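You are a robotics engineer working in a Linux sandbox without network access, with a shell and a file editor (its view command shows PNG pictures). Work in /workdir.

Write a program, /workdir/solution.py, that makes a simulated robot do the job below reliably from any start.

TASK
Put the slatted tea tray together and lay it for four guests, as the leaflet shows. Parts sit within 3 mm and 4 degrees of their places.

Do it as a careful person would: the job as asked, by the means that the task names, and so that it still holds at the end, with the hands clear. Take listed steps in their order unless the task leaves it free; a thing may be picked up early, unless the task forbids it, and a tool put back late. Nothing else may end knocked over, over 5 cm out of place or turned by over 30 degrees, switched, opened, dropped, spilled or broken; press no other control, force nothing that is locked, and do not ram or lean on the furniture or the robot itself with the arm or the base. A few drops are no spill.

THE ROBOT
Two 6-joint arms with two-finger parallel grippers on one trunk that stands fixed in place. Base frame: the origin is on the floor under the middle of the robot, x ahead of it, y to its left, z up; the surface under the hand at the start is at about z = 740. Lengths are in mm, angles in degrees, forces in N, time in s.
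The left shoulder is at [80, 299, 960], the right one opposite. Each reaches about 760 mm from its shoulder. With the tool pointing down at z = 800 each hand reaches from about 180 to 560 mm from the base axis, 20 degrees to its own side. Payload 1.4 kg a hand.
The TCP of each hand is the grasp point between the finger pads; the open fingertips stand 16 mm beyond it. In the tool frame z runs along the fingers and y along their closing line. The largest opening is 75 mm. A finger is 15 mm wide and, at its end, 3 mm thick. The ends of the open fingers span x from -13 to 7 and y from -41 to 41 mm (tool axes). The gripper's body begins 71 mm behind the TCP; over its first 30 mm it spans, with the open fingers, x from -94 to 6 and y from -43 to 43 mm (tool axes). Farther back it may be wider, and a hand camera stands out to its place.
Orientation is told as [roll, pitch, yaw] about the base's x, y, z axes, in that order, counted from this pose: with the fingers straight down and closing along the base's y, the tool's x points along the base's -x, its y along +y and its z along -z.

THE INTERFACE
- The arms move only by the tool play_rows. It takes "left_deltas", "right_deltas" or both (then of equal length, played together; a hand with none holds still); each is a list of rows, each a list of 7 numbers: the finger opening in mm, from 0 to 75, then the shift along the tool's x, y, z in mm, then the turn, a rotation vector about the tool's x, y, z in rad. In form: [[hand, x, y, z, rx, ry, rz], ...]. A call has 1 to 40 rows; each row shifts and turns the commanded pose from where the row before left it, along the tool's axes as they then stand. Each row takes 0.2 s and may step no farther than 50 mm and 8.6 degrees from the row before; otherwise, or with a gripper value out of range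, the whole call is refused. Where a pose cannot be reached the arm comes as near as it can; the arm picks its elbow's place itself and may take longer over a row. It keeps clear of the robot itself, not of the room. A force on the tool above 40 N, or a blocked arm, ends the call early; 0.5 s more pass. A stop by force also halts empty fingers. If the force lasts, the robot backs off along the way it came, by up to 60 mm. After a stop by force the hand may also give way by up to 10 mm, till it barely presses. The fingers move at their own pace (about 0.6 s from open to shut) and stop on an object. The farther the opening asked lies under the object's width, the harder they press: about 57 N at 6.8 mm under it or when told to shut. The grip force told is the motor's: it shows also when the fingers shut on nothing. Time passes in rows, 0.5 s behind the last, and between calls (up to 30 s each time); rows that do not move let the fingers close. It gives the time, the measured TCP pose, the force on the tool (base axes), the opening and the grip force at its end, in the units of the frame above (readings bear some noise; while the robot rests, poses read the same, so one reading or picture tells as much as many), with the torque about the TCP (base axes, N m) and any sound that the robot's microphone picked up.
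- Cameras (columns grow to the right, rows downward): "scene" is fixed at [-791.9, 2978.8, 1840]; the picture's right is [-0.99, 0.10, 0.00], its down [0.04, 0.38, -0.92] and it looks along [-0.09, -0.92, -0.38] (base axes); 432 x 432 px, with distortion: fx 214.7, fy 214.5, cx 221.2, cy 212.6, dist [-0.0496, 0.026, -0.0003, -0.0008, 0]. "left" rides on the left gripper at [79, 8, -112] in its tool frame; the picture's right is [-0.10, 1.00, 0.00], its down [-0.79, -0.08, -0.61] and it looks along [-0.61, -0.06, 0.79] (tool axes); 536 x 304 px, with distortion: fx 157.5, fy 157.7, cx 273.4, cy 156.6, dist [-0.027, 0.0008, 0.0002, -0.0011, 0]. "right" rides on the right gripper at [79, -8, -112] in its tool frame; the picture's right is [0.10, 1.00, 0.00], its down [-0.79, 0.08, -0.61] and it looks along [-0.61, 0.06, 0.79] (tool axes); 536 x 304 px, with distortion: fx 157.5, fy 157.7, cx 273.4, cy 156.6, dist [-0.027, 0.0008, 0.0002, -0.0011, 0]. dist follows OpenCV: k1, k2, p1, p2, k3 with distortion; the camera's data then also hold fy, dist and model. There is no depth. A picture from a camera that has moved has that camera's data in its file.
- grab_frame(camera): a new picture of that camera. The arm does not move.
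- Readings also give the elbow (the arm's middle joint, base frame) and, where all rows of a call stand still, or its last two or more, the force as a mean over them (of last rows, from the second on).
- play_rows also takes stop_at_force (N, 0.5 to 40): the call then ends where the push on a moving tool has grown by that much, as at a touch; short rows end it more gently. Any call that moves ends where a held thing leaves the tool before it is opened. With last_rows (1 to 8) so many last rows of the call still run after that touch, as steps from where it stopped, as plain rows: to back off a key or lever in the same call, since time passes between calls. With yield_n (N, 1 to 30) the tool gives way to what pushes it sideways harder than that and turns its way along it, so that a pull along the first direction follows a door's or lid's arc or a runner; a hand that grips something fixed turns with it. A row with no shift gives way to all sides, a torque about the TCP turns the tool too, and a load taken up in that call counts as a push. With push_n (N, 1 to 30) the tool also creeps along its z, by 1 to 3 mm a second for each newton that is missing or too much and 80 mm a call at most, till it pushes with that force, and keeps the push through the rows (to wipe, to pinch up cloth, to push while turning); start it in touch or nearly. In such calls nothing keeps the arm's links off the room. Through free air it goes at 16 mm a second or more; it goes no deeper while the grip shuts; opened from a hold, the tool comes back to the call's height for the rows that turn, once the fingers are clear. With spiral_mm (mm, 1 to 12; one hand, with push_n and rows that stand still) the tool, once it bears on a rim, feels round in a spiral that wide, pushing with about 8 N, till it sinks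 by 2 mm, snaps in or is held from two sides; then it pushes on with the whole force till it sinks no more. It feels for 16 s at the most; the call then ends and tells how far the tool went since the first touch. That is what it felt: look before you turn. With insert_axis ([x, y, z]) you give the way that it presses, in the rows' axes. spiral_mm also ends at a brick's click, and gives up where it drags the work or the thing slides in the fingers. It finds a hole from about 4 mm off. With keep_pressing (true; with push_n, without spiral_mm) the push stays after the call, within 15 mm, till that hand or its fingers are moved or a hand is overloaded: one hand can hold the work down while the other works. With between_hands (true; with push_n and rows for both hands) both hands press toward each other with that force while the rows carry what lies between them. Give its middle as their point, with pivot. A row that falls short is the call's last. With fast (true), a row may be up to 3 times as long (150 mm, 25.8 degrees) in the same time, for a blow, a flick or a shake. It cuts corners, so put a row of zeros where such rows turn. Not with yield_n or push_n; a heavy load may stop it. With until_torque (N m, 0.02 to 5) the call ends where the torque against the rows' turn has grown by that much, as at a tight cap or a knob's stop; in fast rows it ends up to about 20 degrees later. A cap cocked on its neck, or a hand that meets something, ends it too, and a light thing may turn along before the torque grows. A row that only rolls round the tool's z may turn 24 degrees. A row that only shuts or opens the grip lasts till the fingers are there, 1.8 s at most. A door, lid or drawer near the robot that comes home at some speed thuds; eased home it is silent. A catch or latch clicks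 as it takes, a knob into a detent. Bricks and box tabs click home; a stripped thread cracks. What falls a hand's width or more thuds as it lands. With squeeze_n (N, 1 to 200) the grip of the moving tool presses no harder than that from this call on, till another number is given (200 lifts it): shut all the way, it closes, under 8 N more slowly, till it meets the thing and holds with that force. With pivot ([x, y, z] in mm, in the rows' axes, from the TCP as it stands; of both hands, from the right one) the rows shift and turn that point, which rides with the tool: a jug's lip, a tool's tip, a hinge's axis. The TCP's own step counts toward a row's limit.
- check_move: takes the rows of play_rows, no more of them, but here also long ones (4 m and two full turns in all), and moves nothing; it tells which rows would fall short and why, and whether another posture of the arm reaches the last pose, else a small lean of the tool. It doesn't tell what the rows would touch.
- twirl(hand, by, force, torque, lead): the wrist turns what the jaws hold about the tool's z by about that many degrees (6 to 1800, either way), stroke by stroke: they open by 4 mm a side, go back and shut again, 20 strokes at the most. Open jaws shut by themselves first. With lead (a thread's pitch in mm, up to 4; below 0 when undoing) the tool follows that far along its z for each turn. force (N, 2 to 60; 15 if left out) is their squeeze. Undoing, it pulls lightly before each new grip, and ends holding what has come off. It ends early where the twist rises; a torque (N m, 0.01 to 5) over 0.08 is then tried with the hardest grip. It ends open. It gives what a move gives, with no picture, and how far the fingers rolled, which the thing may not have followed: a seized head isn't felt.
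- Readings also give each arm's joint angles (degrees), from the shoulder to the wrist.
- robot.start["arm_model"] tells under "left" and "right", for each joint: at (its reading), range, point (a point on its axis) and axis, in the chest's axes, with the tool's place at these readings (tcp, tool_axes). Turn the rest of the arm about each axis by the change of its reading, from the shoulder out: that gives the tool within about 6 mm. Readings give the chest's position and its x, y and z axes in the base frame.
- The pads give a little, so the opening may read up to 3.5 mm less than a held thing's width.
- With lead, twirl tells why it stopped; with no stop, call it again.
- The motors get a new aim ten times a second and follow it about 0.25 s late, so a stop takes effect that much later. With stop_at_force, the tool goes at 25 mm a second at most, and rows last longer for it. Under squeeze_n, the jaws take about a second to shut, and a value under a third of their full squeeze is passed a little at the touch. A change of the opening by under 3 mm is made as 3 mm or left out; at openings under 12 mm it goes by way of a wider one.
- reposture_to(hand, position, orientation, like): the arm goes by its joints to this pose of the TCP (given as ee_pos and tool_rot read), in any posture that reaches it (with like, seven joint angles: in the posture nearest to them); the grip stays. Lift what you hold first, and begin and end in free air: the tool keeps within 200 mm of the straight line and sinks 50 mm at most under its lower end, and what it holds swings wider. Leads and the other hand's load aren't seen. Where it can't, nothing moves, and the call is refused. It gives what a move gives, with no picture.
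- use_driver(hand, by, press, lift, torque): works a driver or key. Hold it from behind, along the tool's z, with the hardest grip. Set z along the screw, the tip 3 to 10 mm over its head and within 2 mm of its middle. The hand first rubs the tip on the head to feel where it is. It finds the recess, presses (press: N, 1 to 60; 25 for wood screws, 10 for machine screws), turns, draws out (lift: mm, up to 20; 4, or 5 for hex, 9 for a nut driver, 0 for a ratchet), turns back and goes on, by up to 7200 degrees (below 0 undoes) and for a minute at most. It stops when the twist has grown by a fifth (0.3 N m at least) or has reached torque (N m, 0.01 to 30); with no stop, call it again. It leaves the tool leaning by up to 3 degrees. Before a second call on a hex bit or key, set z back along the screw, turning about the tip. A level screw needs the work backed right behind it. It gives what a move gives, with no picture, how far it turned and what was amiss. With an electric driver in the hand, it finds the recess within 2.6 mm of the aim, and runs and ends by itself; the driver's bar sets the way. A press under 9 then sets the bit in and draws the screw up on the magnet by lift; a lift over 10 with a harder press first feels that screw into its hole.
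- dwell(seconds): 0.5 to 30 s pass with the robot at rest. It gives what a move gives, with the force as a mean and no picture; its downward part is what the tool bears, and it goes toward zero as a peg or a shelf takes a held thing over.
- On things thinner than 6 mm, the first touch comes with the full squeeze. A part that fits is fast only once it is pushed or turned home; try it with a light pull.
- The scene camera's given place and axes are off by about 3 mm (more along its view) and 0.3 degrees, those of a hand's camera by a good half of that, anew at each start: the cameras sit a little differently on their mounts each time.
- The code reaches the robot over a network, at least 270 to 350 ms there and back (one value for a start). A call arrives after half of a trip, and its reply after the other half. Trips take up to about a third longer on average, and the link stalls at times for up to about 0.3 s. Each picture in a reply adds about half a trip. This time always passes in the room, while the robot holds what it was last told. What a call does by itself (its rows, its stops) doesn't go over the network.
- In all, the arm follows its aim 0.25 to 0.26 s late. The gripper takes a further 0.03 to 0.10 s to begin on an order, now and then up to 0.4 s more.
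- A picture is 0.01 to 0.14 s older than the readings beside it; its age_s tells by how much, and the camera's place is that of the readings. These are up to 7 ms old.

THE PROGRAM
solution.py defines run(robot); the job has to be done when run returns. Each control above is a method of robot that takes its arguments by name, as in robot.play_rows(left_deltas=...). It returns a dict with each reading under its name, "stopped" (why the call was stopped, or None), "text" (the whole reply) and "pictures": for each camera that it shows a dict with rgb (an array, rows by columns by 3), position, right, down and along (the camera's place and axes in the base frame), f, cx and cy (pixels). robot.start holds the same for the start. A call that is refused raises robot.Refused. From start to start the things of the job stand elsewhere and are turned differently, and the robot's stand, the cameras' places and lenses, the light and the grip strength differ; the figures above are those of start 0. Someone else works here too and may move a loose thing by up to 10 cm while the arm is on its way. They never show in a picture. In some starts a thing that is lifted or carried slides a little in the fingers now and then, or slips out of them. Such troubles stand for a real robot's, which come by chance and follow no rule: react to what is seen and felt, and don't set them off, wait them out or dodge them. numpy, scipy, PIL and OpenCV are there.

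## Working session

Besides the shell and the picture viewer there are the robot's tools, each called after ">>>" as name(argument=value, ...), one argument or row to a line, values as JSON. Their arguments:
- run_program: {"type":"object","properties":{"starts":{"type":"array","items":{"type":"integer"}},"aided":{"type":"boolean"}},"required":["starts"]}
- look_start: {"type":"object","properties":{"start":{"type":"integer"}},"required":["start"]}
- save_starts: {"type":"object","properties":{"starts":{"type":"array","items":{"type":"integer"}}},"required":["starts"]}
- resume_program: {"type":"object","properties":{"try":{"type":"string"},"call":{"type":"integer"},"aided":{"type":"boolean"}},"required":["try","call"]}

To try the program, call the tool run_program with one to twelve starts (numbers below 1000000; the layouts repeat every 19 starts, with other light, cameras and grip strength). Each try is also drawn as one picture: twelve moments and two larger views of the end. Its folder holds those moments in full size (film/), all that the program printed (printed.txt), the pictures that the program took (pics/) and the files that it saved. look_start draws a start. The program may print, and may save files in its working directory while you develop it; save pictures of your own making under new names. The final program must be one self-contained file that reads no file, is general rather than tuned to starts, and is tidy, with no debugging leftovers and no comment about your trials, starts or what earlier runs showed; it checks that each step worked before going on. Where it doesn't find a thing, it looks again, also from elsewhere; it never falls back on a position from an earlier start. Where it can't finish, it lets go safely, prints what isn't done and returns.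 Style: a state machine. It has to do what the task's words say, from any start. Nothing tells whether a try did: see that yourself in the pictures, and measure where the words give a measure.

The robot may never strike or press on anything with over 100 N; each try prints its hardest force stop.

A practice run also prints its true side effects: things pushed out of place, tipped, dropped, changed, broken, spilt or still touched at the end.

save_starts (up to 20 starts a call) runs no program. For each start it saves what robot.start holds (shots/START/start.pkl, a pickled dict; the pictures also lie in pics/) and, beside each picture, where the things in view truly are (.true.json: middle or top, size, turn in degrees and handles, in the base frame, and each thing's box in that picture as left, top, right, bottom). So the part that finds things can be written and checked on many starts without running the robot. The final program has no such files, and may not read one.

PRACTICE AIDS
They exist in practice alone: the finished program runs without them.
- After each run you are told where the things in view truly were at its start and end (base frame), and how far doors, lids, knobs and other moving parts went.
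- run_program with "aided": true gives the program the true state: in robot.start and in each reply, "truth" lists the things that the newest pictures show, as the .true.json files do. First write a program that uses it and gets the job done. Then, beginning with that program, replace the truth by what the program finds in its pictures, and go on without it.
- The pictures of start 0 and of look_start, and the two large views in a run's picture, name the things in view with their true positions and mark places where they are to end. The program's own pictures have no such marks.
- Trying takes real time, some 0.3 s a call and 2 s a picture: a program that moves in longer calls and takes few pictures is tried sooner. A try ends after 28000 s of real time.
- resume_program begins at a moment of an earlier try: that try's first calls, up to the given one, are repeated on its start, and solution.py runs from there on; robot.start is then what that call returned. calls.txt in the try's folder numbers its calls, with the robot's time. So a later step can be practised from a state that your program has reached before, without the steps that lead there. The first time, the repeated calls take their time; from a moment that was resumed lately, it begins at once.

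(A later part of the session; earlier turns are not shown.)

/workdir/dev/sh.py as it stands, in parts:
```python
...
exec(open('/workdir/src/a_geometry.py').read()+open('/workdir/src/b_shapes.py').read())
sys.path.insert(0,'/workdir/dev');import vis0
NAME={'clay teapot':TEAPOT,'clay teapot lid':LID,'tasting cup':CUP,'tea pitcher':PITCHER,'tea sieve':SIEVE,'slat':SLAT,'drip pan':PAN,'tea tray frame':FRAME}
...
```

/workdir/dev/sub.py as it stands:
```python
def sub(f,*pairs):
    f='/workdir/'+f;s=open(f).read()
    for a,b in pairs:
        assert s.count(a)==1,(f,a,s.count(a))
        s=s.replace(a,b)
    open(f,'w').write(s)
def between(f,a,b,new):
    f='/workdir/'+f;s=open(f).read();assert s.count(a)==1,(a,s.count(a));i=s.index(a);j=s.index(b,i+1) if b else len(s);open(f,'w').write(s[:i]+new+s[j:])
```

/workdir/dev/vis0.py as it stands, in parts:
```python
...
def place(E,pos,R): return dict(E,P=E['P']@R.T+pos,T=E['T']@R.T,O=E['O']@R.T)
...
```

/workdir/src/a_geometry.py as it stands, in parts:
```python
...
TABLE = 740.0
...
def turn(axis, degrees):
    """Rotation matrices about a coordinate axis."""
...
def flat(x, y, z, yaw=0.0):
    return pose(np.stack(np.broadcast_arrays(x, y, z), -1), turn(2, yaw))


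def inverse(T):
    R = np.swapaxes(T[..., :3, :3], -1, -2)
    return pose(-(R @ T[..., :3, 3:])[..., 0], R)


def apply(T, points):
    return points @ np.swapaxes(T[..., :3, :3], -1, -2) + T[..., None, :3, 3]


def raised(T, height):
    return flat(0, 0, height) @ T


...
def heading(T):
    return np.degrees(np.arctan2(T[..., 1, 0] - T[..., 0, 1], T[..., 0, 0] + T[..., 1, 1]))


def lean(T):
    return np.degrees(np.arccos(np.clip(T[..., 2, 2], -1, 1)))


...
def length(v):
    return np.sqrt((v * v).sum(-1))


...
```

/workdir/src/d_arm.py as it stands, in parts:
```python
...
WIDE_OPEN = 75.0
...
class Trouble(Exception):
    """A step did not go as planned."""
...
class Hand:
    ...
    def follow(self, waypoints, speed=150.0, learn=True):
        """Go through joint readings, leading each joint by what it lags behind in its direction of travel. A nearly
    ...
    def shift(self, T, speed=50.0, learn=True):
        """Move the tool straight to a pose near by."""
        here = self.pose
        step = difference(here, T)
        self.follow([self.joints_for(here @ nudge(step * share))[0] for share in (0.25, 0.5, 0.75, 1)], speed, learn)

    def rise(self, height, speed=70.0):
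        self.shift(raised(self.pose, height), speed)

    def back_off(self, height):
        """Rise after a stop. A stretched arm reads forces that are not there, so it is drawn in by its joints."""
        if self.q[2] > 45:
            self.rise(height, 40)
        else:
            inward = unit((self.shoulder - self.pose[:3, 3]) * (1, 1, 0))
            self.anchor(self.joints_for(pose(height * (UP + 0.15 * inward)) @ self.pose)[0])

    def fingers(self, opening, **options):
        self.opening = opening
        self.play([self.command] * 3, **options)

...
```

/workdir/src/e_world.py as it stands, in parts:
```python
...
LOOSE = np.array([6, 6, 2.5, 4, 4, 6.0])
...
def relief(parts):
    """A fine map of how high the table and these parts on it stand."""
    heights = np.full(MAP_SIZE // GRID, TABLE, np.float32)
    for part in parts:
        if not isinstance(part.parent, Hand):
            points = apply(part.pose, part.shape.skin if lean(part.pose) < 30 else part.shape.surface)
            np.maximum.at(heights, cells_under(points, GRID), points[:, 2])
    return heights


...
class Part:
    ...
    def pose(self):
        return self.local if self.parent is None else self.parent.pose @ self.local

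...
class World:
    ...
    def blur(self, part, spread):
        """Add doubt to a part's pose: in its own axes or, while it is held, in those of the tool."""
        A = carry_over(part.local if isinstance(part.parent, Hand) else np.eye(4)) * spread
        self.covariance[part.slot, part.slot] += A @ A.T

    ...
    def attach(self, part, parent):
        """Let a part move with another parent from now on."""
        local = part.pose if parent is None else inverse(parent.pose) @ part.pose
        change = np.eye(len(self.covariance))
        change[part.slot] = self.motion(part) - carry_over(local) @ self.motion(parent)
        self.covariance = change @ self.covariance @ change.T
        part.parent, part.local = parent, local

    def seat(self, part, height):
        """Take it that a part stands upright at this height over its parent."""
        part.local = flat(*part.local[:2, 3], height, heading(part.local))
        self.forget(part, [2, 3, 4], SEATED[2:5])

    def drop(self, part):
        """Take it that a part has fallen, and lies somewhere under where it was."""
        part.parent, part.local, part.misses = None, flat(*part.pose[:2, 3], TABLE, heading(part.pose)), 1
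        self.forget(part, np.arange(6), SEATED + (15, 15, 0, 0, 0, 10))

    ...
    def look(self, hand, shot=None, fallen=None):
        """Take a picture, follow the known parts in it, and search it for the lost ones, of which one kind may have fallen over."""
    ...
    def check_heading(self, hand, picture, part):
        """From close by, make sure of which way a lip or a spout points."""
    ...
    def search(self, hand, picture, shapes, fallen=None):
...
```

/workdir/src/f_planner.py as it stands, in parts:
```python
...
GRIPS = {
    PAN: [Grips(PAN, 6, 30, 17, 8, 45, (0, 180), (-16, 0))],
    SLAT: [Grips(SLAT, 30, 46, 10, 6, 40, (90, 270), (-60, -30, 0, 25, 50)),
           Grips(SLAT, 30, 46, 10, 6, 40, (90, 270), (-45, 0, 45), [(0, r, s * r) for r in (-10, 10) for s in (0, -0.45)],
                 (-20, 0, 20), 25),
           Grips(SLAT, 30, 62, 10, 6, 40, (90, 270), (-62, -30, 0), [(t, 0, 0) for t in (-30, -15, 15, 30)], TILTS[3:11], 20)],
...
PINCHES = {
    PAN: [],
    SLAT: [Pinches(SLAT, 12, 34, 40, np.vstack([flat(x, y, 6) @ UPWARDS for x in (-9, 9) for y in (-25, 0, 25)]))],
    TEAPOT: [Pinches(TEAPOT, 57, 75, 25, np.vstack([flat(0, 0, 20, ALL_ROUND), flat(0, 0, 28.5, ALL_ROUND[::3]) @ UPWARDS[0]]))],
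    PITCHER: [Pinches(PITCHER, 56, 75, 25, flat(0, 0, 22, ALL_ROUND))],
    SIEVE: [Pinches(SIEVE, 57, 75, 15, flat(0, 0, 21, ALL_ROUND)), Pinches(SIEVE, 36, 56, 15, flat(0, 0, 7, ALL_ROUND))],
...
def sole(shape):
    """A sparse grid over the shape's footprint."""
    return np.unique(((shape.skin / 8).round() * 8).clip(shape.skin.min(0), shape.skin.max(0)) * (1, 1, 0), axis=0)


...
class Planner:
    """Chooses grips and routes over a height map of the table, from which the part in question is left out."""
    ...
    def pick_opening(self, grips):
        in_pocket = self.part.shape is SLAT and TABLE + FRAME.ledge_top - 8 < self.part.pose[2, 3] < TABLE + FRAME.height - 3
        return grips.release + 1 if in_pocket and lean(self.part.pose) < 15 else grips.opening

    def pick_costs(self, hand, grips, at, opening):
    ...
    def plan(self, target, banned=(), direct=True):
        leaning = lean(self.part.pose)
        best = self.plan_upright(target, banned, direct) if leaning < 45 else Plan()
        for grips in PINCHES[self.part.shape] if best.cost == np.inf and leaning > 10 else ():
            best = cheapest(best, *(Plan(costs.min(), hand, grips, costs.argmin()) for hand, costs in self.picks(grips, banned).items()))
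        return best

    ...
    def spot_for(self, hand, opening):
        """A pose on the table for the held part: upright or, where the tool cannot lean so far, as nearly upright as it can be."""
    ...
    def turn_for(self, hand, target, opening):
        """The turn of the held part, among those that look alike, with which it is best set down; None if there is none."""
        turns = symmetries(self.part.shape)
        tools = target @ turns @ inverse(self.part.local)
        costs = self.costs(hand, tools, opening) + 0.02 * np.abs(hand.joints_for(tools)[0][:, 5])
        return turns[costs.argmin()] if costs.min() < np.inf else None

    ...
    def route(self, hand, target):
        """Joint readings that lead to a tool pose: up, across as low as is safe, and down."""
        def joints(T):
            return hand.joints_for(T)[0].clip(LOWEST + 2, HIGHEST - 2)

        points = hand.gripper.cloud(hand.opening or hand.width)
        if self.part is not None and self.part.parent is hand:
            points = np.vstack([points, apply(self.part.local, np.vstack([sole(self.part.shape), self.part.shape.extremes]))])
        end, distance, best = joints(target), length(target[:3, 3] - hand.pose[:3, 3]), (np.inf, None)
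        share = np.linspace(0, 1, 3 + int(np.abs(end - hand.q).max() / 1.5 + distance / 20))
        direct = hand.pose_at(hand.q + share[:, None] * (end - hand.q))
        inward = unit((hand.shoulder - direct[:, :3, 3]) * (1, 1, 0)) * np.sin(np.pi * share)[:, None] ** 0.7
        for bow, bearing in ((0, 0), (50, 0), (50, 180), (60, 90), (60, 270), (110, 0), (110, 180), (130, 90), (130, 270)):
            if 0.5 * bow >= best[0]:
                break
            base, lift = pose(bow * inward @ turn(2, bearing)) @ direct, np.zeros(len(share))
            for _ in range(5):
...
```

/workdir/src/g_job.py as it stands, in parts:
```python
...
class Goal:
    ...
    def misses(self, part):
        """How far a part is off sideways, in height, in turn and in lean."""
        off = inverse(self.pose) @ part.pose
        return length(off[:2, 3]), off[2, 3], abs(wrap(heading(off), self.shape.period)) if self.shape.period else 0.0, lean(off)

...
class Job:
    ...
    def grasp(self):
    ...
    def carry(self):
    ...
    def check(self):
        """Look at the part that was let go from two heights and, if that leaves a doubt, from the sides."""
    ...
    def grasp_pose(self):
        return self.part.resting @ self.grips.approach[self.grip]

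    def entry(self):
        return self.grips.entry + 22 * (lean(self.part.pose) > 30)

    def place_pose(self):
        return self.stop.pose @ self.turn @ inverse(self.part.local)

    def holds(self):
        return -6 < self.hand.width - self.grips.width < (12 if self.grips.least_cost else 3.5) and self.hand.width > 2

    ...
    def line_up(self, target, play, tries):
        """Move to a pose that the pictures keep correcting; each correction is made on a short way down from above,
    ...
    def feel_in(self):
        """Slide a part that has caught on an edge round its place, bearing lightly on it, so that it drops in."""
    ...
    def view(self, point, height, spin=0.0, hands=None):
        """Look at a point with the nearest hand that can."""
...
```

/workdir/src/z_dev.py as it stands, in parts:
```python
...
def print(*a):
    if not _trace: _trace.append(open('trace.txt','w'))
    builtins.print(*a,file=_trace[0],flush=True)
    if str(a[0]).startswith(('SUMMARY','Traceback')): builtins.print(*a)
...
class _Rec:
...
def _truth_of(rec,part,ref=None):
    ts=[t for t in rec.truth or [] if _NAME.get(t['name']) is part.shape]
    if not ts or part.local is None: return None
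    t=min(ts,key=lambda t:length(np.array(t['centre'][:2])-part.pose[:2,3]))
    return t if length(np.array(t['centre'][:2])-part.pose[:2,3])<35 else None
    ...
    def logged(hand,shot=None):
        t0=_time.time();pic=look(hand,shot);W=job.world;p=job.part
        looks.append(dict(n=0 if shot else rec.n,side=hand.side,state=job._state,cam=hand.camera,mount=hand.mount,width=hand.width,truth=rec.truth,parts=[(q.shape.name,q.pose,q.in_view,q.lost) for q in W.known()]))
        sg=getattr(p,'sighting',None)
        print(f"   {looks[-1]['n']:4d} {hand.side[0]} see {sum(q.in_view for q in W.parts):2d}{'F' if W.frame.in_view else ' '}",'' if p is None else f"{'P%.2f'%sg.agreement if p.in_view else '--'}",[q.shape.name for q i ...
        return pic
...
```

```bash
cd /workdir; cat src/g_job.py; cat src/z_dev.py; cat build.py
```

```text
# --------------------------------------------------------------------------------------------------------------- job

class Goal:
    """A place that the leaflet gives for a part, in the axes of what it sits on. From `entry` above it the way down is
    narrow, and `play` is how closely the part has to be lined up there."""

    def __init__(self, name, shape, base, place, entry, play):
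        self.name, self.shape, self.base, self.place, self.entry, self.play = name, shape, base, place, entry, play
        self.gap = 2.5 if shape is SLAT and base else 4.5
        self.part, self.tries, self.done = None, 0, False

    @property
    def pose(self):
        return self.place if self.base is None else self.base.pose @ self.place

    def misses(self, part):
        """How far a part is off sideways, in height, in turn and in lean."""
        off = inverse(self.pose) @ part.pose
        return length(off[:2, 3]), off[2, 3], abs(wrap(heading(off), self.shape.period)) if self.shape.period else 0.0, lean(off)

    def is_met_by(self, part, allowance=0.0):
        aside, above, turned, leaning = self.misses(part)
        within = min(2.7, (2.5 if self.entry > 10 else 1.8) + 0.2 * self.tries + allowance)
        return not part.lost and aside < within and turned < within + 0.7 and abs(above) < 3 and leaning < 4


def leaflet_steps(world):
    frame, top = world.frame, FRAME.height
    (teapot,), (pitcher,) = world.of(TEAPOT), world.of(PITCHER)
    return [Goal("drip pan", PAN, frame, flat(0, 0, FRAME.floor), 19, 1.2),
            *[Goal(f"slat {i + 1}", SLAT, frame, flat(40 * i - 100, 0, FRAME.ledge_top), 16, 0.7) for i in range(6)],
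            Goal("pitcher", PITCHER, frame, flat(60, 35, top, 180), 7, 0.9),
            Goal("teapot", TEAPOT, frame, flat(-60, 35, top), 7, 0.9),
            Goal("sieve", SIEVE, pitcher, flat(0, 0, PITCHER.height - SIEVE.plug), 18, 0.9),
            Goal("lid", LID, teapot, flat(0, 0, TEAPOT.height - LID.plug), 13, 0.8),
            *[Goal(f"cup {i + 1}", CUP, frame, flat(62 * i - 93, -47, top), 7, 1.0) for i in range(4)]]


class Job:
    """The state machine: each state is a method that returns the next one."""

    def __init__(self, robot):
        self.robot, self.hands = robot, [Hand(robot, "left"), Hand(robot, "right")]
        self.world = World(self.hands)
        self.goals = leaflet_steps(self.world)
        self.hand, self.parked = self.hands[0], set()
        self.goal = self.stop = self.part = self.grips = self.grip = self.turn = None
        self.banned, self.searches, self.troubles = [], 0, 0

    def run(self):
        state = self.survey
        while state:
            try:
                state = state()
            except Trouble as trouble:
                print(f"{state.__name__}: {trouble}")
                self.troubles += 1
                state = self.recover if self.troubles < 25 else self.give_up if state != self.give_up else None
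        undone = [goal.name for goal in self.goals if not goal.done]
        print("Not done: " + ", ".join(undone) if undone else "The tray is laid.")

    # ---- states

    def survey(self):
        for hand in self.hands:
            hand.anchor(hand.q)
            self.world.look(hand, self.robot.start["pictures"][hand.side])
        for hand in self.hands:
            self.sweep(hand, 480, (-40, -5, 30, 65))
        for spin in (-70, 70) if not self.world.frame.lost else ():
            self.view(self.world.frame.pose[:3, 3], 270, spin)
        return self.choose

    def choose(self):
        """Take the first step that is not done, and the part for it that is easiest to get."""
        goal = next((goal for goal in self.goals if not goal.done), None)
        if goal is None:
            return self.inspect
        if goal is not self.goal:
            self.goal, self.banned, self.searches = goal, [], 0
        taken = [other.part for other in self.goals if other.done]
        parts = [part for part in self.world.of(goal.shape) if part not in taken and not part.lost]
        if goal.base.lost or not parts:
            return self.search
        for other, part in product(self.goals, parts):
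            if other.shape is goal.shape and not other.done and other.is_met_by(part):
                self.settle(other, part)
                return self.choose
        if goal.tries > 7:
            return self.give_up
        plans = {part: Planner(self.world, part).plan(goal.pose, self.banned) for part in parts}
        self.part = min(plans, key=lambda part: plans[part].cost - 1000 * (part.pose[2, 3] > TABLE + 5) - 40 * (part is self.part))
        plan, load = plans[self.part], self.world.load_on(self.part)
        if load:
            self.part, plan = load, Planner(self.world, load).plan(load.pose, self.banned, direct=False)
        if plan.cost == np.inf:
            print(f"no way to take the {self.part.shape.name} to its place")
            self.part.misses += 1
            return self.search
        _, hand, self.grips, self.grip, spot = plan
        self.stop = goal if spot is None else Goal("table", self.part.shape, None, spot, 8, 3.0)
        self.use(hand)
        return self.reach

    def search(self):
        """Look round again, from other places each time."""
        self.searches += 1
        if self.searches > 5:
            return self.give_up
        lost = [part for part in self.world.parts if part.lost and part.shape in (self.goal.shape, self.goal.base.shape)]
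        for part in lost:
            for spin in (0, 50, -50) if part.local is not None else ():
                if part.lost:
                    self.view(part.pose[:3, 3], 230, spin)
        for hand in self.hands:
            if any(part.lost for part in lost) or not lost:
                self.sweep(hand, (330, 620, 230)[self.searches % 3], np.arange(-70, 95, 32) + 5 * self.searches)
        return self.choose

    def reach(self):
        """Bring the open hand over the part and make sure that the part is still there."""
        hand, part, grips = self.hand, self.part, self.grips
        planner, planned = Planner(self.world, part), part.pose
        hand.opening = planner.pick_opening(grips)
        expected = planner.pick_costs(hand, grips, part.resting, hand.opening)[self.grip]
        self.banned.append((hand, grips, self.grip))
        hand.follow(Planner(self.world).route(hand, raised(self.grasp_pose(), self.entry() + 40)))
        for _ in range(2):
            self.world.check_heading(hand, self.world.look(hand), part)
            if part.in_view or part.lost:
                break
            hand.rise(25)
        else:
            part.misses += 1
        change = inverse(planned) @ part.pose
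        if part.lost or length(change[:2, 3]) > 15 or part.shape.period and abs(wrap(heading(change))) > 15:
            self.banned.pop()
            return self.choose
        costs = Planner(self.world, part).pick_costs(hand, grips, part.resting, hand.opening)
        if costs[self.grip] == np.inf or costs[self.grip] > expected + 30 and len(self.banned) < 3:
            return self.choose if len(self.banned) < 20 else self.give_up
        return self.grasp

    def grasp(self):
        hand, part, grips, world = self.hand, self.part, self.grips, self.world
        if not self.line_up(lambda: raised(self.grasp_pose(), self.entry()), 2.0, 4):
            raise Trouble(f"the {part.shape.name} is not where it was")
        self.line_up(self.grasp_pose, 1.5, 4)
        hand.fingers(0, squeeze_n=grips.squeeze)
        if not self.holds():
            raise Trouble(f"the fingers closed to {hand.width} mm on the {part.shape.name}")
        self.banned.pop()
        for goal in self.goals:
            goal.done &= goal.part is not part
        world.attach(part, hand)
        part.misses = 0
        world.blur(part, (1, 1.5, 0.7, 1, 1, 1.5))
        give = difference(grips.approach[self.grip], grips.held[self.grip])
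        options = [inverse(nudge(give * share)) @ part.local for share in (1, 0.66, 0.33, 0)]
        hand.rise(max(35, self.goal.entry + 15), 40)
        if length(give) > 1:
            part.local = options[0]
            world.find_in_hand(hand, hand.picture(), part, options)
            world.blur(part, LOOSE / 2)
        return self.carry

    def carry(self):
        hand, part, stop = self.hand, self.part, self.stop
        self.world.look(hand)
        if not self.holds():
            raise Trouble(f"the {part.shape.name} has left the fingers")
        planner = Planner(self.world, part)
        self.turn = planner.turn_for(hand, stop.pose, self.grips.release)
        if self.turn is None:
            return self.put_aside
        hand.follow(planner.route(hand, raised(self.place_pose(), stop.entry + (32 if part.shape is PAN else 18))), 110)
        self.world.blur(part, (1, 0.2, 1, 0.3, 1.5, 0.3))
        self.world.look(hand)
        if stop.base and stop.base.lost:
            return self.put_aside
        return self.set_down

    def put_aside(self):
        """Find a spot on the table for a held part that cannot go to its place as it is held."""
        planner = Planner(self.world, self.part)
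        spots = planner.free_spots()
        costs = planner.costs(self.hand, spots @ inverse(self.part.local), self.grips.release)
        if not len(spots) or costs.min() == np.inf:
            self.lay_down()
            return self.check
        spot = spots[np.argmin(costs + 0.03 * length(spots[:, :2, 3] - self.part.pose[:2, 3]))]
        self.stop = Goal("table", self.part.shape, None, spot, 8, 3.0)
        return self.carry

    def set_down(self):
        """Line the part up just over its place and lower it, until it is seen to sit there."""
        hand, part, stop = self.hand, self.part, self.stop
        stop.tries += 1
        for attempt in range(5):
            self.line_up(lambda: raised(self.place_pose(), stop.entry), stop.play, 6)
            if not self.holds():
                raise Trouble(f"the {part.shape.name} has left the fingers")
            if hand.held_up and stop.base is None:
                return self.let_go
            if hand.held_up:
                hand.rise(30, 30)
                break
            hand.shift(raised(self.place_pose(), -3.5), 14, learn=False)
            self.world.look(hand)
            if stop.entry > 10 and stop.misses(part)[1] > stop.gap:
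                self.feel_in()
            aside, above, turned, _ = stop.misses(part)
            if above < stop.gap and aside < max(stop.play, 1.3) + 0.15 * attempt + (stop.entry > 10) and turned < 1.5 + stop.play:
                return self.let_go
            if attempt >= 2 and stop.base is None or attempt == 4 and aside < 4 and above < 12:
                return self.let_go
            hand.rise(stop.entry + 6, 30)
            self.world.look(hand)
        self.banned.append((hand, self.grips, self.grip))
        return self.put_aside

    def let_go(self):
        hand, part, stop = self.hand, self.part, self.stop
        sits = stop.misses(part)[1] < stop.gap and not hand.held_up
        self.world.attach(part, stop.base)
        self.world.blur(part, (0.8, 0.8, 1.5, 1.5, 1.5, 1) if sits else LOOSE)
        if stop.entry < 10 or sits and part.shape is not SLAT:
            self.world.seat(part, stop.place[2, 3])
        hand.fingers(self.grips.release)
        hand.rise(self.grips.entry + 8, 30)
        return self.check

    def check(self):
        """Look at the part that was let go from two heights and, if that leaves a doubt, from the sides."""
        hand, part, stop = self.hand, self.part, self.stop
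        hand.opening = WIDE_OPEN
        for height in (10, 35):
            hand.rise(height)
            self.world.check_heading(hand, self.world.look(hand), part)
        for spin in (40, -40):
            if not part.in_view or stop.base and not stop.is_met_by(part):
                self.view(part.pose[:3, 3], 190, spin)
        return self.choose

    def inspect(self):
        """Look the finished tray over, and go back to whatever has shifted."""
        for x in (-50, 50):
            self.view(apply(self.world.frame.pose, np.array([[x, 0, FRAME.height]]))[0], 220)
        for goal in self.goals:
            goal.done = goal.shape in (PAN, SLAT) or goal.is_met_by(goal.part, 0.5)
        return self.finish if all(goal.done for goal in self.goals) else self.choose

    def finish(self):
        for hand in self.hands:
            self.park(hand)

    def recover(self):
        """After trouble: carry on with a part that is still held, or else open the hand, back off and look again."""
        hand, part = self.hand, self.part
        if part and part.parent is hand:
            if self.holds():
                self.world.blur(part, LOOSE / 2)
                hand.back_off(20)
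                return self.carry
            self.world.drop(part)
        if hand.opening < WIDE_OPEN:
            hand.fingers(hand.opening or self.grips.opening)
        hand.back_off(np.clip(TABLE + 200 - hand.pose[2, 3], 0, 70))
        hand.opening = WIDE_OPEN
        self.world.look(hand)
        return self.choose

    def give_up(self):
        """Set down what is held, open the hand and move clear."""
        if self.part and self.part.parent is self.hand:
            self.lay_down()
        return self.finish

    # ---- what the states are made of

    def grasp_pose(self):
        return self.part.resting @ self.grips.approach[self.grip]

    def entry(self):
        return self.grips.entry + 22 * (lean(self.part.pose) > 30)

    def place_pose(self):
        return self.stop.pose @ self.turn @ inverse(self.part.local)

    def holds(self):
        return -6 < self.hand.width - self.grips.width < (12 if self.grips.least_cost else 3.5) and self.hand.width > 2

    def settle(self, goal, part):
        goal.part, goal.done, part.covered = part, True, part.shape is PAN
        self.world.attach(part, goal.base)
        self.world.seat(part, goal.place[2, 3])

    def line_up(self, target, play, tries):
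        """Move to a pose that the pictures keep correcting; each correction is made on a short way down from above,
        since the joints stick in very small steps. Returns whether the part stayed in its place."""
        hand, first = self.hand, target()
        for attempt in range(tries):
            if attempt:
                hand.shift(raised(target(), 8), 40, learn=False)
            hand.shift(target(), 25 if attempt else 40)
            self.world.look(hand)
            if hand.held_up or self.part.lost or length(target()[:3, 3] - first[:3, 3]) > 12:
                return False
            off = target() @ inverse(hand.pose)
            ends = apply(hand.pose, np.zeros((1, 3))) if self.part.parent is not hand else apply(self.part.pose, sole(self.part.shape))
            if length((apply(off, ends) - ends)[:, :2]).max() < play and abs((apply(off, ends) - ends)[:, 2].mean()) < 2:
                break
        return True

    def feel_in(self):
        """Slide a part that has caught on an edge round its place, bearing lightly on it, so that it drops in."""
        hand, angle = self.hand, np.radians(np.arange(0, 720, 45))
        radius = 3.5 * np.sin(angle / 4) ** 0.5
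        way = [flat(r * np.cos(a), r * np.sin(a), -5) @ self.place_pose() for r, a in zip(radius, angle)]
        hand.follow(hand.joints_for(np.array(way + [raised(self.place_pose(), -3)]))[0], 10, learn=False)
        self.world.blur(self.part, (0.7, 0.3, 0.7, 0.5, 2, 0.5))
        self.world.blur(self.stop.base, (1, 1, 0, 0, 0, 0.5))
        self.world.look(hand)

    def lay_down(self):
        """Lower the held part, as it is, onto whatever is under it, and let it go."""
        hand, part = self.hand, self.part
        gap = -Planner(self.world, part).depths(apply(part.pose, part.shape.solid[::7]), 0)[0]
        hand.shift(raised(hand.pose, -gap - 1), 25, learn=False)
        self.world.drop(part)
        hand.fingers(self.grips.release)
        hand.rise(self.grips.entry + 20, 30)

    def use(self, hand):
        """Make room for one arm by parking the other."""
        for other in self.hands:
            if other is not hand:
                self.park(other)
        self.hand = hand
        self.parked.discard(hand)

    def park(self, hand):
        if hand not in self.parked:
            self.hand, hand.opening = hand, WIDE_OPEN
            hand.follow(Planner(self.world).route(hand, flat(205, 510 * hand.sign, 1000, 55 * hand.sign) @ pose(R=DOWN)), 200)
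            self.parked.add(hand)

    def view(self, point, height, spin=0.0, hands=None):
        """Look at a point with the nearest hand that can."""
        planner = Planner(self.world)
        for hand in hands or sorted(self.hands, key=lambda hand: length(point - hand.shoulder)):
            tool = planner.viewpoint(hand, point, height, spin)
            if tool is not None:
                self.use(hand)
                hand.opening = WIDE_OPEN
                hand.follow(planner.route(hand, tool), 200)
                return self.world.look(hand)

    def sweep(self, hand, radius, bearings):
        for bearing in bearings:
            self.view(turn(2, hand.sign * bearing) @ (radius, 0, TABLE - hand.shoulder[2]) + hand.shoulder, 330, hands=[hand])


def run(robot):
    Job(robot).run()


# ---- dev hooks
import pickle, time as _time, traceback, builtins
_trace=[]
def print(*a):
    if not _trace: _trace.append(open('trace.txt','w'))
    builtins.print(*a,file=_trace[0],flush=True)
    if str(a[0]).startswith(('SUMMARY','Traceback')): builtins.print(*a)
np.set_printoptions(linewidth=220, suppress=True, precision=1)
_NAME={'clay teapot':TEAPOT,'clay teapot lid':LID,'tasting cup':CUP,'tea pitcher':PITCHER,'tea sieve':SIEVE,'slat':SLAT,'drip pan':PAN,'tea tray frame':FRAME}
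class _Rec:
    def __init__(s,robot): s.r=robot;s.Refused=robot.Refused;s.start=robot.start;s.log=[];s.n=0;s.truth=robot.start.get('truth');s.t=0
    def __getattr__(s,name):
        def call(**k):
            try: o=getattr(s.r,name)(**k)
            except s.Refused as e: s.log.append((name,k,str(e)));print('   REFUSED',name,e);raise
            s.n+=1;s.t=o.get('time',s.t)
            if name=='grab_frame': s.truth=o.get('truth')
            s.log.append((name,k,{a:({c:{x:y for x,y in p.items() if x!='rgb'} for c,p in b.items()} if a=='pictures' else b) for a,b in o.items()}))
            extra=[l for l in o['text'].split('\n') if not l.startswith(('time','left_','right_','chest')) and 'joints allow' not in l and 'stops so far' not in l] if name!='grab_frame' else []
            if extra: print('   TEXT',s.n,extra)
            return o
        return call
def _truth_of(rec,part,ref=None):
    ts=[t for t in rec.truth or [] if _NAME.get(t['name']) is part.shape]
    if not ts or part.local is None: return None
    t=min(ts,key=lambda t:length(np.array(t['centre'][:2])-part.pose[:2,3]))
    return t if length(np.array(t['centre'][:2])-part.pose[:2,3])<35 else None
def _rel(rec,job):
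    p,st=job.part,job.stop
    if p is None or st is None or p.local is None: return ''
    off=inverse(st.pose)@p.pose;s=''
    if length(off[:2,3])<30:
        s=f" est {off[:3,3]} yaw {wrap(heading(off),p.shape.period or 1e-9):.1f} lean {lean(off):.1f}"
        t,b=_truth_of(rec,p),st.base and _truth_of(rec,st.base)
        if t and b:
            by=b['yaw']+(180 if st.base.shape is FRAME and abs(wrap(b['yaw']-heading(st.base.pose)))>90 else 0)
            o=inverse(flat(*b['centre'][:2],b['centre'][2]-st.base.shape.height/2,by)@st.place)@flat(*t['centre'][:2],t['centre'][2]-p.shape.height/2,t['yaw'])
            s+=f" TRUE {o[:3,3]} yaw {wrap(heading(o),p.shape.period or 1e-9):.1f} tilt {t.get('tilt')}"
    if job.hand and job.grip is not None and p.parent is not job.hand:
        if job._state in('reach','grasp'): s+=f" grasp {difference(job.hand.pose,job.grasp_pose())}"
    if p.parent is job.hand: s+=f" inhand {difference(job.grips.held[job.grip],inverse(p.local))}"
    if job._state in('reach','grasp','recover','search','check') and (t:=_truth_of(rec,p)): s+=f" T{t['centre']} {t['yaw']} {t['tilt']}"
    return s
def run(robot):
    rec=_Rec(robot);job=Job(rec);job._state='';looks=[];look=job.world.look
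    def logged(hand,shot=None):
        t0=_time.time();pic=look(hand,shot);W=job.world;p=job.part
        looks.append(dict(n=0 if shot else rec.n,side=hand.side,state=job._state,cam=hand.camera,mount=hand.mount,width=hand.width,truth=rec.truth,parts=[(q.shape.name,q.pose,q.in_view,q.lost) for q in W.known()]))
        sg=getattr(p,'sighting',None)
        print(f"   {looks[-1]['n']:4d} {hand.side[0]} see {sum(q.in_view for q in W.parts):2d}{'F' if W.frame.in_view else ' '}",'' if p is None else f"{'P%.2f'%sg.agreement if p.in_view else '--'}",[q.shape.name for q in W.known() if q.lost] or '',_rel(rec,job))
        return pic
    job.world.look=logged
    for name in 'survey choose search reach grasp carry put_aside set_down let_go check inspect finish recover give_up feel_in'.split():
        def wrapped(f=getattr(job,name),name=name):
            job._state=name;info=''
            if name=='reach':
                G=job.grips.held[job.grip];info=f"{job.goal.name} {job.hand.side} fam {GRIPS[job.part.shape].index(job.grips)} at {job.part.pose[:3,3]} tilt {180-lean(G):.0f} to {job.stop.name} {job.stop.pose[:2,3]}"
            if name in('carry','check'): info=f'width {job.hand.width}'
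            if name not in('choose','let_go'): print(f'{rec.t:6.0f}s {name} {info}')
            return f()
        wrapped.__name__=name;setattr(job,name,wrapped)
    if 'DEV' in globals(): DEV(job,rec)
    try: job.run()
    except Exception: print(traceback.format_exc())
    finally:
        pickle.dump(dict(log=rec.log,looks=looks,start={k:v for k,v in robot.start.items() if k!='pictures'},bare=job.world.bare,white=job.world.white),open('log.pkl','wb'))
        print('SUMMARY',f'troubles {job.troubles}',[(g.name,g.tries) for g in job.goals if g.tries!=1],'undone',[g.name for g in job.goals if not g.done])
import glob,sys
files=sorted(glob.glob('/workdir/src/[a-y]_*.py'))+([] if 'final' in sys.argv else ['/workdir/src/z_dev.py'])
open('/workdir/solution.py','w').write('\n'.join(open(f).read().rstrip()+'\n' for f in files))
```

```bash
cd /workdir; cat dev/sub.py; cat > /tmp/e.py <<'EOF'
import sys; sys.path.insert(0,'/workdir/dev')
from sub import *
sub('/workdir/src/e_world.py',
('''    def pose(self):
        return self.local if self.parent is None''','''    def pose(self):
        if self.local is None:
            raise Trouble(f"it is not known where the {self.shape.name} is")
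        return self.local if self.parent is None'''))
sub('/workdir/src/f_planner.py',
('''            points = np.vstack([points, apply(self.part.local, np.vstack([sole(self.part.shape), self.part.shape.extremes]))])
''','''            load = apply(self.part.local, np.vstack([sole(self.part.shape), self.part.shape.extremes]))
            points = np.vstack([points, load, *apply(pose(R=turn(1, np.array([-20, 20]))), load)])
'''),
('''"""Joint readings that lead to a tool pose: up, across as low as is safe, and down."""''','''"""Joint readings that lead to a tool pose: up, across as low as is safe for a load that may swing, and down."""'''))
G='/workdir/src/g_job.py'
sub(G,
('''        aside, above, turned, leaning = self.misses(part)
        within = min(2.7, (2.5 if self.entry > 10 else 1.8) + 0.2 * self.tries + allowance)
        return not part.lost and aside < within''','''        if part.lost:
            return False
        aside, above, turned, leaning = self.misses(part)
        within = min(2.7, (2.5 if self.entry > 10 else 1.8) + 0.2 * self.tries + allowance)
        return aside < within'''),
('''def leaflet_steps(world):''','''def on_table(shape, spot):
    return Goal("table", shape, None, spot, 8, 3.0)


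def leaflet_steps(world):'''),
('''        self.banned, self.searches, self.troubles = [], 0, 0
''','''        self.banned, self.searches = [], 0
'''),
('''        state = self.survey
        while state:
            try:
                state = state()
            except Trouble as trouble:
                print(f"{state.__name__}: {trouble}")
                self.troubles += 1
                state = self.recover if self.troubles < 25 else self.give_up if state != self.give_up else None
''','''        state, patience = self.survey, PATIENCE
        while state and patience > -10:
            patience -= 1
            try:
                state = state() if patience else self.give_up
            except Trouble as trouble:
                print(f"{state.__name__}: {trouble}")
                state = self.recover if patience > 0 and state not in (self.give_up, self.finish) else self.give_up
                patience = patience if state == self.recover else min(patience, 0)
'''),
('''class Goal:''','''PATIENCE = 450


class Goal:'''),
('''        plans = {part: Planner(self.world, part).plan(goal.pose, self.banned) for part in parts}
        self.part = min(plans, key=lambda part: plans[part].cost - 1000 * (part.pose[2, 3] > TABLE + 5) - 40 * (part is self.part))
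''','''        target = goal.pose
        plans = {part: Planner(self.world, part).plan(target, self.banned) for part in parts}
        self.part = min(plans, key=lambda part: plans[part].cost - 1000 * part.astray - 40 * (part is self.part))
'''),
('''        self.stop = goal if spot is None else Goal("table", self.part.shape, None, spot, 8, 3.0)
''','''        self.stop = None if spot is None else goal if spot is target else on_table(self.part.shape, spot)
'''))
between(G,'    def search(self):','    def grasp(self):','''    def search(self):
        """Look for what is missing, which may have fallen over: first where it was last, then all round."""
        self.searches += 1
        if self.searches > 8:
            return self.give_up
        wanted = [part.shape for part in (self.goal, self.goal.base, self.part) if part]
        lost = [part for part in self.world.parts if part.lost and part.shape in wanted]
        for part, spin in product(lost, (0, 60, -60)):
            if part.local is not None and (part.lost or part.astray and part.hits < 2):
                self.view(part.middle, 170 + 30 * (self.searches % 4), spin + 7 * self.searches, fallen=part.shape)
        for hand in self.hands:
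            missing = [part.shape for part in lost if part.lost]
            if missing or not lost:
                bearings = np.arange(-70, 95, 32) + 5 * self.searches
                self.sweep(hand, (230, 430, 620)[self.searches % 3], bearings, missing[0] if missing else None)
        return self.choose

    def reach(self):
        """Bring the open hand over the part and make sure that the part is still there."""
        hand, part, grips = self.hand, self.part, self.grips
        planner, planned = Planner(self.world, part), part.pose
        hand.opening = planner.pick_opening(grips)
        expected = planner.pick_costs(hand, grips, part.resting, hand.opening)[self.grip]
        self.banned.append((hand, grips, self.grip))
        hand.follow(Planner(self.world).route(hand, raised(self.grasp_pose(), self.entry() + 40)))
        for _ in range(2):
            self.world.check_heading(hand, self.world.look(hand), part)
            if part.in_view or part.lost:
                break
            hand.rise(25)
        else:
            part.misses += 1
        if part.lost or differ(part.shape, planned, part.pose, 15, 12):
            self.banned.pop()
            return self.choose
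        costs = Planner(self.world, part).pick_costs(hand, grips, part.resting, hand.opening)
        if costs[self.grip] == np.inf or costs[self.grip] > expected + 30 and len(self.banned) < 3:
            return self.choose
        return self.grasp

''')
between(G,'    def carry(self):','    def check(self):','''    def carry(self):
        """Bring the part over its next stop, unless it has come to sit so in the fingers that it cannot go there."""
        hand, part, stop = self.hand, self.part, self.stop
        self.world.look(hand)
        self.check_hold()
        if stop is None or stop.base and (stop.base.lost or lean(part.local @ self.grips.held[self.grip]) > 15):
            return self.put_aside
        planner, held = Planner(self.world, part), part.local
        self.turn = planner.turn_for(hand, stop.pose, self.grips.release)
        if self.turn is None:
            return self.put_aside
        hand.follow(planner.route(hand, raised(self.place_pose(), stop.entry + (32 if part.shape is PAN else 18))), 110)
        self.world.blur(part, (1, 0.2, 1, 0.3, 1.5, 0.3))
        self.world.look(hand)
        self.check_hold()
        if stop.base and stop.base.lost or differ(part.shape, held, part.local, 12, 10):
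            return self.carry
        return self.set_down if stop.base else self.set_aside

    def put_aside(self):
        """Find a spot on the table for a held part that cannot go to its place as it is held."""
        spot = Planner(self.world, self.part).spot_for(self.hand, self.grips.release)
        if spot is None:
            return self.give_up
        self.stop = on_table(self.part.shape, spot)
        return self.carry

    def set_aside(self):
        """Lower the part onto the table; one that has to be let go leaning tips upright by itself."""
        hand = self.hand
        self.line_up(lambda: raised(self.place_pose(), self.stop.entry), self.stop.play, 3)
        self.check_hold()
        if not hand.held_up:
            hand.shift(raised(self.place_pose(), -3.5), 14, learn=False)
            self.world.look(hand)
        if lean(self.stop.pose) < 3:
            return self.let_go
        self.world.drop(self.part)
        hand.fingers(self.grips.release)
        hand.shift(raised(hand.pose @ flat(0, 0, -25), 5), 20, learn=False)
        hand.rise(50)
        return self.search

    def set_down(self):
        """Line the part up just over its place and lower it, until it is seen to sit there."""
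        hand, part, stop = self.hand, self.part, self.stop
        stop.tries += 1
        for attempt in range(5):
            steady = self.line_up(lambda: raised(self.place_pose(), stop.entry), stop.play, 6)
            self.check_hold()
            if hand.held_up:
                hand.rise(30, 30)
                break
            if not steady:
                raise Trouble(f"the {part.shape.name} or its place has shifted")
            hand.shift(raised(self.place_pose(), -3.5), 14, learn=False)
            self.world.look(hand)
            if stop.entry > 10 and stop.misses(part)[1] > stop.gap:
                self.feel_in()
            aside, above, turned, _ = stop.misses(part)
            if above < stop.gap and aside < max(stop.play, 1.3) + 0.15 * attempt + (stop.entry > 10) and turned < 1.5 + stop.play:
                return self.let_go
            if attempt == 4 and aside < 4 and above < 12:
                return self.let_go
            hand.rise(stop.entry + 6, 30)
            self.world.look(hand)
        self.banned.append((hand, self.grips, self.grip))
        return self.put_aside

    def let_go(self):
        hand, part, stop = self.hand, self.part, self.stop
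        sits = stop.misses(part)[1] < stop.gap and not hand.held_up
        self.world.attach(part, stop.base)
        self.world.blur(part, (0.8, 0.8, 1.5, 1.5, 1.5, 1) if sits else LOOSE)
        if stop.entry < 10 or sits and part.shape is not SLAT:
            self.world.seat(part, stop.place[2, 3])
        hand.fingers(self.grips.release)
        hand.rise(self.grips.entry + 8, 30)
        return self.check

''')
sub(G,
('''                self.view(part.pose[:3, 3], 190, spin)''','''                self.view(stop.pose[:3, 3], 190, spin)'''),
('''        hand, part = self.hand, self.part
        if part and part.parent is hand:
            if self.holds():
                self.world.blur(part, LOOSE / 2)
                hand.back_off(20)
                return self.carry
            self.world.drop(part)
''','''        hand, part = self.hand, self.part
        carried = part and part.parent is hand
        if carried and self.holds():
            self.world.blur(part, LOOSE / 2)
            hand.back_off(20)
            return self.carry
        if carried:
            self.world.drop(part)
            self.searches = 0
'''),
('''        hand.opening = WIDE_OPEN
        self.world.look(hand)
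        return self.choose

    def give_up''','''        hand.opening = WIDE_OPEN
        if carried:
            return self.search
        self.world.look(hand)
        return self.choose

    def give_up'''),
('''self.grips.entry + 22 * (lean(self.part.pose) > 30)''','''self.grips.entry + 22 * (10 < lean(self.part.pose) and isinstance(self.grips, Grips))'''),
('''    def settle(self, goal, part):''','''    def check_hold(self):
        if not self.holds():
            raise Trouble(f"the {self.part.shape.name} has left the fingers")

    def settle(self, goal, part):'''),
('''part.shape.solid[::7]''','''part.shape.surface'''),
('''    def view(self, point, height, spin=0.0, hands=None):''','''    def view(self, point, height, spin=0.0, hands=None, fallen=None):'''),
('''                return self.world.look(hand)

    def sweep(self, hand, radius, bearings):
        for bearing in bearings:
            self.view(turn(2, hand.sign * bearing) @ (radius, 0, TABLE - hand.shoulder[2]) + hand.shoulder, 330, hands=[hand])
''','''                return self.world.look(hand, fallen=fallen)

    def sweep(self, hand, radius, bearings, fallen=None):
        for bearing in bearings:
            point = turn(2, hand.sign * bearing) @ (radius, 0, TABLE - hand.shoulder[2]) + hand.shoulder
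            self.view(point, 330, hands=[hand], fallen=fallen)
'''),
('''def on_table(shape, spot):''','''def differ(shape, A, B, shift, angle):
    """Whether two poses of a shape lie more than a shift or an angle apart."""
    change = inverse(A) @ B
    return length(change[:3, 3]) > shift or max(lean(change), abs(heading(change)) if shape.period else 0) > angle


def on_table(shape, spot):'''))
sub('/workdir/src/e_world.py',
('''    @property
    def lost(self):''','''    @property
    def astray(self):
        """Whether the part leans, or lies on something other than the table."""
        return self.pose[2, 3] > TABLE + 5 or lean(self.pose) > 6

    @property
    def lost(self):'''))
sub('/workdir/src/z_dev.py',
('''    def logged(hand,shot=None):
        t0=_time.time();pic=look(hand,shot);''','''    def logged(hand,shot=None,fallen=None):
        t0=_time.time();pic=look(hand,shot,fallen);'''),
('put_aside set_down let_go','put_aside set_aside set_down let_go'),
('''fam {GRIPS[job.part.shape].index(job.grips)} at {job.part.pose[:3,3]} tilt {180-lean(G):.0f} to {job.stop.name} {job.stop.pose[:2,3]}"''',
 '''fam {(GRIPS[job.part.shape]+[None]*5+PINCHES[job.part.shape]).index(job.grips)} at {job.part.pose[:3,3]} lean {lean(job.part.pose):.0f} tilt {180-lean(job.part.pose@G):.0f} to {job.stop and (job.stop.name,job.stop.pose[:2,3])}"'''),
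('''f'troubles {job.troubles}',''','''f'troubles {job._tr} states {job._n}','''),
('''job._state='';looks=[]''','''job._state='';job._tr=job._n=0;looks=[]'''),
('''job._state=name;info=\'\'''','''job._state=name;info='';job._n+=1;job._tr+=name=='recover\''''),
('''    if p is None or st is None or p.local is None: return \'\'
    off=inverse(st.pose)@p.pose;s=\'\'
    if length(off[:2,3])<30:''','''    if p is None or p.local is None: return \'\'
    s=\'\'
    if st is not None and (st.base is None or st.base.local is not None) and length((off:=inverse(st.pose)@p.pose)[:2,3])<30:'''),
('''and (t:=_truth_of(rec,p)): s+=f" T{t['centre']} {t['yaw']} {t['tilt']}"''','''and (t:=_truth_of(rec,p)): s+=f" M{p.middle} L{lean(p.pose):.0f} T{t['centre']} {t['yaw']} {t['tilt']}"'''))
EOF
python3 /tmp/e.py && python3 build.py && python3 -c "
import time;t=time.time();import solution;print(time.time()-t)"; cat dev/off.py dev/plan.py
```

```text
def sub(f,*pairs):
    f='/workdir/'+f;s=open(f).read()
    for a,b in pairs:
        assert s.count(a)==1,(f,a,s.count(a))
        s=s.replace(a,b)
    open(f,'w').write(s)
def between(f,a,b,new):
    f='/workdir/'+f;s=open(f).read();assert s.count(a)==1,(a,s.count(a));i=s.index(a);j=s.index(b,i+1) if b else len(s);open(f,'w').write(s[:i]+new+s[j:])
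# offline state at a logged look
from runlib import *
from plan import Fake
_st=pickle.load(open('/workdir/shots/8/start.pkl','rb'))
def at_look(R,n,held=None):
    l=R.looks[n];H={k:Hand(Fake(_st),k) for k in('left','right')};W=World(list(H.values()));h=H[l['side']]
    h.read([c[2] for c in R.calls[:n] if l['side']+'_ee_pos' in c[2]][-1]);h.mount=l['mount'];h.errors[OFFSET]=difference(h.pose,l['cam']@inverse(l['mount']));h.width=l['width']
    W.covariance*=0.02
    for sh,T,v,lost in R.parts(n):
        p=[p for p in W.of(sh) if p.local is None][0];p.local,p.in_view,p.misses,p.hits=T,v,int(lost),3;W.forget(p,np.arange(6),[.7,.7,.2,.2,.2,1])
    if held:
        p=min([p for p in W.of(held) if p.local is not None],key=lambda p:length(p.pose[:3,3]-h.pose[:3,3]));W.attach(p,h)
    pic=R.pic(n);h.picture=lambda shot=None:pic
    return W,h,pic
def show(W,h,pic,sc=2,label=''):
    im=canvas(pic,sc)
    for p in W.known():
        s=Sighting(p.shape,inverse(h.camera)@p.pose);s.trace(pic,[(a,inverse(b)) for a,b in W.scene(h,[p])]);dots(im,s.pixels,(0,255,0) if p.in_view else (0,0,255) if p.lost else (255,128,0),sc)
    im=np.ascontiguousarray(im[::-1,::-1]);cv2.putText(im,str(label),(5,20),0,.7,(0,255,255),2);return im
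# plan all layouts offline from the truth
from lib import *
class Fake:
    def __init__(s,st): s.start=st
def setup(s):
    st=pickle.load(open(f'shots/{s}/start.pkl','rb'));H=[Hand(Fake(st),k) for k in('left','right')];W=World(H)
    for t in layout(s):
        if t['name'] in NAME:
            p=[p for p in W.of(NAME[t['name']]) if p.local is None]
            if p: p[0].local=flat(*t['centre'][:2],740,t['yaw']);W.occupied[cells_under(apply(p[0].pose,p[0].shape.skin),CELL)]=True
    F=apply(inverse(W.frame.pose),W.cells);W.bare[18:]=1;S=np.vstack([apply(inverse(W.frame.pose)@p.pose,p.shape.skin) for p in W.known()]);y0=max(275,S[np.abs(S[:,0])<230][:,1].max()+20);m=(F[...,1]>y0)&(np.abs(F[...,0])<210);W.bare[m]=0;W.white[m]=1
    return W
if __name__=='__main__':
  for s in [int(a) for a in sys.argv[1:]] or range(19):
    W=setup(s);goals=leaflet_steps(W);taken=[];out=[];t0=time.time()
    for g in goals:
        parts=[p for p in W.of(g.shape) if p not in taken and not p.lost]
        if not parts or g.base.lost: out.append(g.name+':?');continue
        txt=g.name.replace(' ','')[:6]+':'
        for hop in range(3):
            plans={p:Planner(W,p).plan(g.pose) for p in parts};p=min(plans,key=lambda p:plans[p][0]);c,h,gr,k,spot=plans[p]
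            if c==np.inf: txt+=f'NONE{p.pose[:2,3]}';break
            G=gr.held[k];A=gr.approach[k];f=GRIPS[g.shape].index(gr);txt+=f"{h.side[0]}{'/abc'[f] if f else ''}{np.sign(-G[:3,0][2])*(180-lean(G)):.0f}"+(f"({c:.0f})" if c>15 else '')
            try:
                h.follow=None;h.opening=gr.opening;h.q=Planner(W).route(h,raised(p.pose@A,gr.entry+40))[-1];h.q=h.joints_for(raised(p.pose@A,35))[0];h.opening=gr.width
                p.parent,p.local=h,inverse(G);P=Planner(W,p);T=g.pose if spot is None else spot;S=P.turn_for(h,T,gr.release);way=P.route(h,raised(T@S@G,g.entry+18));h.q=way[-1];top=h.pose_at(way)[:,2,3].max()-740
                if top>200: txt+=f'^{top:.0f}'
            except Trouble as e: txt+='ROUTE'+('c' if p.parent else 'r');T=g.pose if spot is None else spot;S=np.eye(4)
            p.parent,p.local=None,T@S
            if spot is None: break
            txt+='>';parts=[p]
        p.parent,p.local=g.base,g.place;taken.append(p);out.extend([txt] if '(' in txt or 'N' in txt or 'R' in txt else [])
    print(s,f'{time.time()-t0:.0f}s',*out)Traceback (most recent call last):
  File "/tmp/e.py", line 3, in <module>
    sub('/workdir/src/e_world.py',
    ~~~^^^^^^^^^^^^^^^^^^^^^^^^^^^
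    ('''    def pose(self):
    ^^^^^^^^^^^^^^^^^^^^^^^
    ...<2 lines>...
                raise Trouble(f"it is not known where the {self.shape.name} is")
                ^^^^^^^^^^^^^^^^^^^^^^^^^^^^^^^^^^^^^^^^^^^^^^^^^^^^^^^^^^^^^^^^
            return self.local if self.parent is None'''))
            ^^^^^^^^^^^^^^^^^^^^^^^^^^^^^^^^^^^^^^^^^^^^^
  File "/workdir/dev/sub.py", line 2, in sub
    f='/workdir/'+f;s=open(f).read()
                      ~~~~^^^
FileNotFoundError: [Errno 2] No such file or directory: '/workdir//workdir/src/e_world.py'
```

```bash
cd /workdir; cp -r src /tmp/src_before; sed -i "s#'/workdir/src/#'src/#g" /tmp/e.py; python3 /tmp/e.py && python3 build.py && python3 -c "
import time;t=time.time();import solution;print(time.time()-t)"; cat dev/lib.py; sed -n 1,40p dev/runlib.py; ls runs | tail -30
```

```text
3.7877304553985596
import sys,pickle,glob,json,time
for _f in sorted(glob.glob('/workdir/src/[a-y]_*.py')): exec(compile(open(_f).read(),_f,'exec'))
np.set_printoptions(linewidth=220,suppress=True,precision=2)
NAME={'clay teapot':TEAPOT,'clay teapot lid':LID,'tasting cup':CUP,'tea pitcher':PITCHER,'tea sieve':SIEVE,'slat':SLAT,'drip pan':PAN,'tea tray frame':FRAME}
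def layout(s):
    th={}
    for c in ['scene','left','right']:
        for t in json.load(open(f'/workdir/shots/{s}/pics/000_{c}.true.json'))['things']: th[(t['name'],tuple(t['centre']))]=t
    return list(th.values())
def canvas(pic,sc=3): return cv2.resize((255*np.clip(pic.rgb/230,0,1)**.75).astype(np.uint8)[:,:,::-1],None,fx=sc,fy=sc,interpolation=cv2.INTER_CUBIC)
def dots(im,uv,col,sc=3):
    for u in uv: cv2.circle(im,tuple(((u+.5)*sc*8-4).astype(int)),9,col,-1,cv2.LINE_AA,3)
def overlay(im,s,col=None,sc=3): dots(im,s.pixels+s.normals*(s.jacobian@difference(s.seen,getattr(s,'fitted',s.seen)))[:,None],col or((0,255,0) if s.good else (0,0,255)),sc)
from lib import *
from PIL import Image
class Run:
    def __init__(s,name):
        s.dir=f'/workdir/runs/{name}';s.L=pickle.load(open(s.dir+'/log.pkl','rb'));s.looks={l['n']:l for l in s.L['looks'] if l['n']}
        files=sorted([f for f in glob.glob(s.dir+'/pics/*.png') if '/000_' not in f],key=lambda f:int(f.split('/')[-1].split('_')[0]));s.calls=[c for c in s.L['log'] if isinstance(c[2],dict)]
        grabs=[i+1 for i,c in enumerate(s.calls) if c[0]=='grab_frame'];s.file=dict(zip(grabs,files))
        if len(files)!=len(grabs): print('COUNT',len(files),len(grabs))
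    def pic(s,n):
        l=s.looks[n];side=l['side'];shot=dict(s.calls[n-1][2]['pictures'][side]);shot['rgb']=np.array(Image.open(s.file[n]).convert('RGB'))
        p=Picture(shot,WOOD);p.mask(Gripper(1 if side=='left' else -1),l['width'],l['mount']);return p
    def parts(s,n):
        by={x.name:x for x in SHAPES};return [(by[a],T,v,lost) for a,T,v,lost in s.looks[n]['parts']]
    def draw(s,n,sc=3,crop=None,mark=True):
        p=s.pic(n);im=canvas(p,sc);back=inverse(s.looks[n]['cam']);P=s.parts(n)
        for i,(sh,T,v,lost) in enumerate(P if mark else []):
            g=Sighting(sh,back@T);g.trace(p,[(a,inverse(back@b)) for j,(a,b,_,l) in enumerate(P) if j!=i and not l]);dots(im,g.pixels,(0,255,0) if v else (0,0,255) if lost else (255,128,0),sc)
        if crop: im=im[crop[1]*sc:crop[3]*sc,crop[0]*sc:crop[2]*sc]
        return np.ascontiguousarray(im[::-1,::-1])
def sheet(ims,cols,name='v/a.png'):
    while len(ims)%cols: ims.append(np.zeros_like(ims[0]))
    cv2.imwrite('/workdir/'+name,np.vstack([np.hstack(ims[i:i+cols]) for i in range(0,len(ims),cols)]))
if __name__=='__main__':
    R=Run(sys.argv[1]);mode=sys.argv[2];ns=[int(a) for a in sys.argv[3:]]
    ims=[R.draw(n,*((6,(213,90,333,200)) if mode[0]=='c' else (3,(150,50,400,250)) if mode[0]=='m' else (2,None) if mode[0]=='s' else (3,None)),mark=not mode.endswith('-')) for n in ns]
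    for im,n in zip(ims,ns): cv2.putText(im,str(n),(5,20),0,.7,(0,255,255),2)
    sheet(ims,min(len(ims),2) if mode[0] in 'cms' else 1)
013_start5
013_start8
014_start8
015_start8
016_start8
017_start8
018_start8
019_start8
020_start14
020_start18
020_start2
020_start3
020_start4
020_start7
020_start8
020_start9
021_start3
022_start18
023_start1
023_start10
023_start11
023_start12
023_start13
023_start15
023_start18
023_start3
023_start6
023_start7
023_start8
023_start9
```

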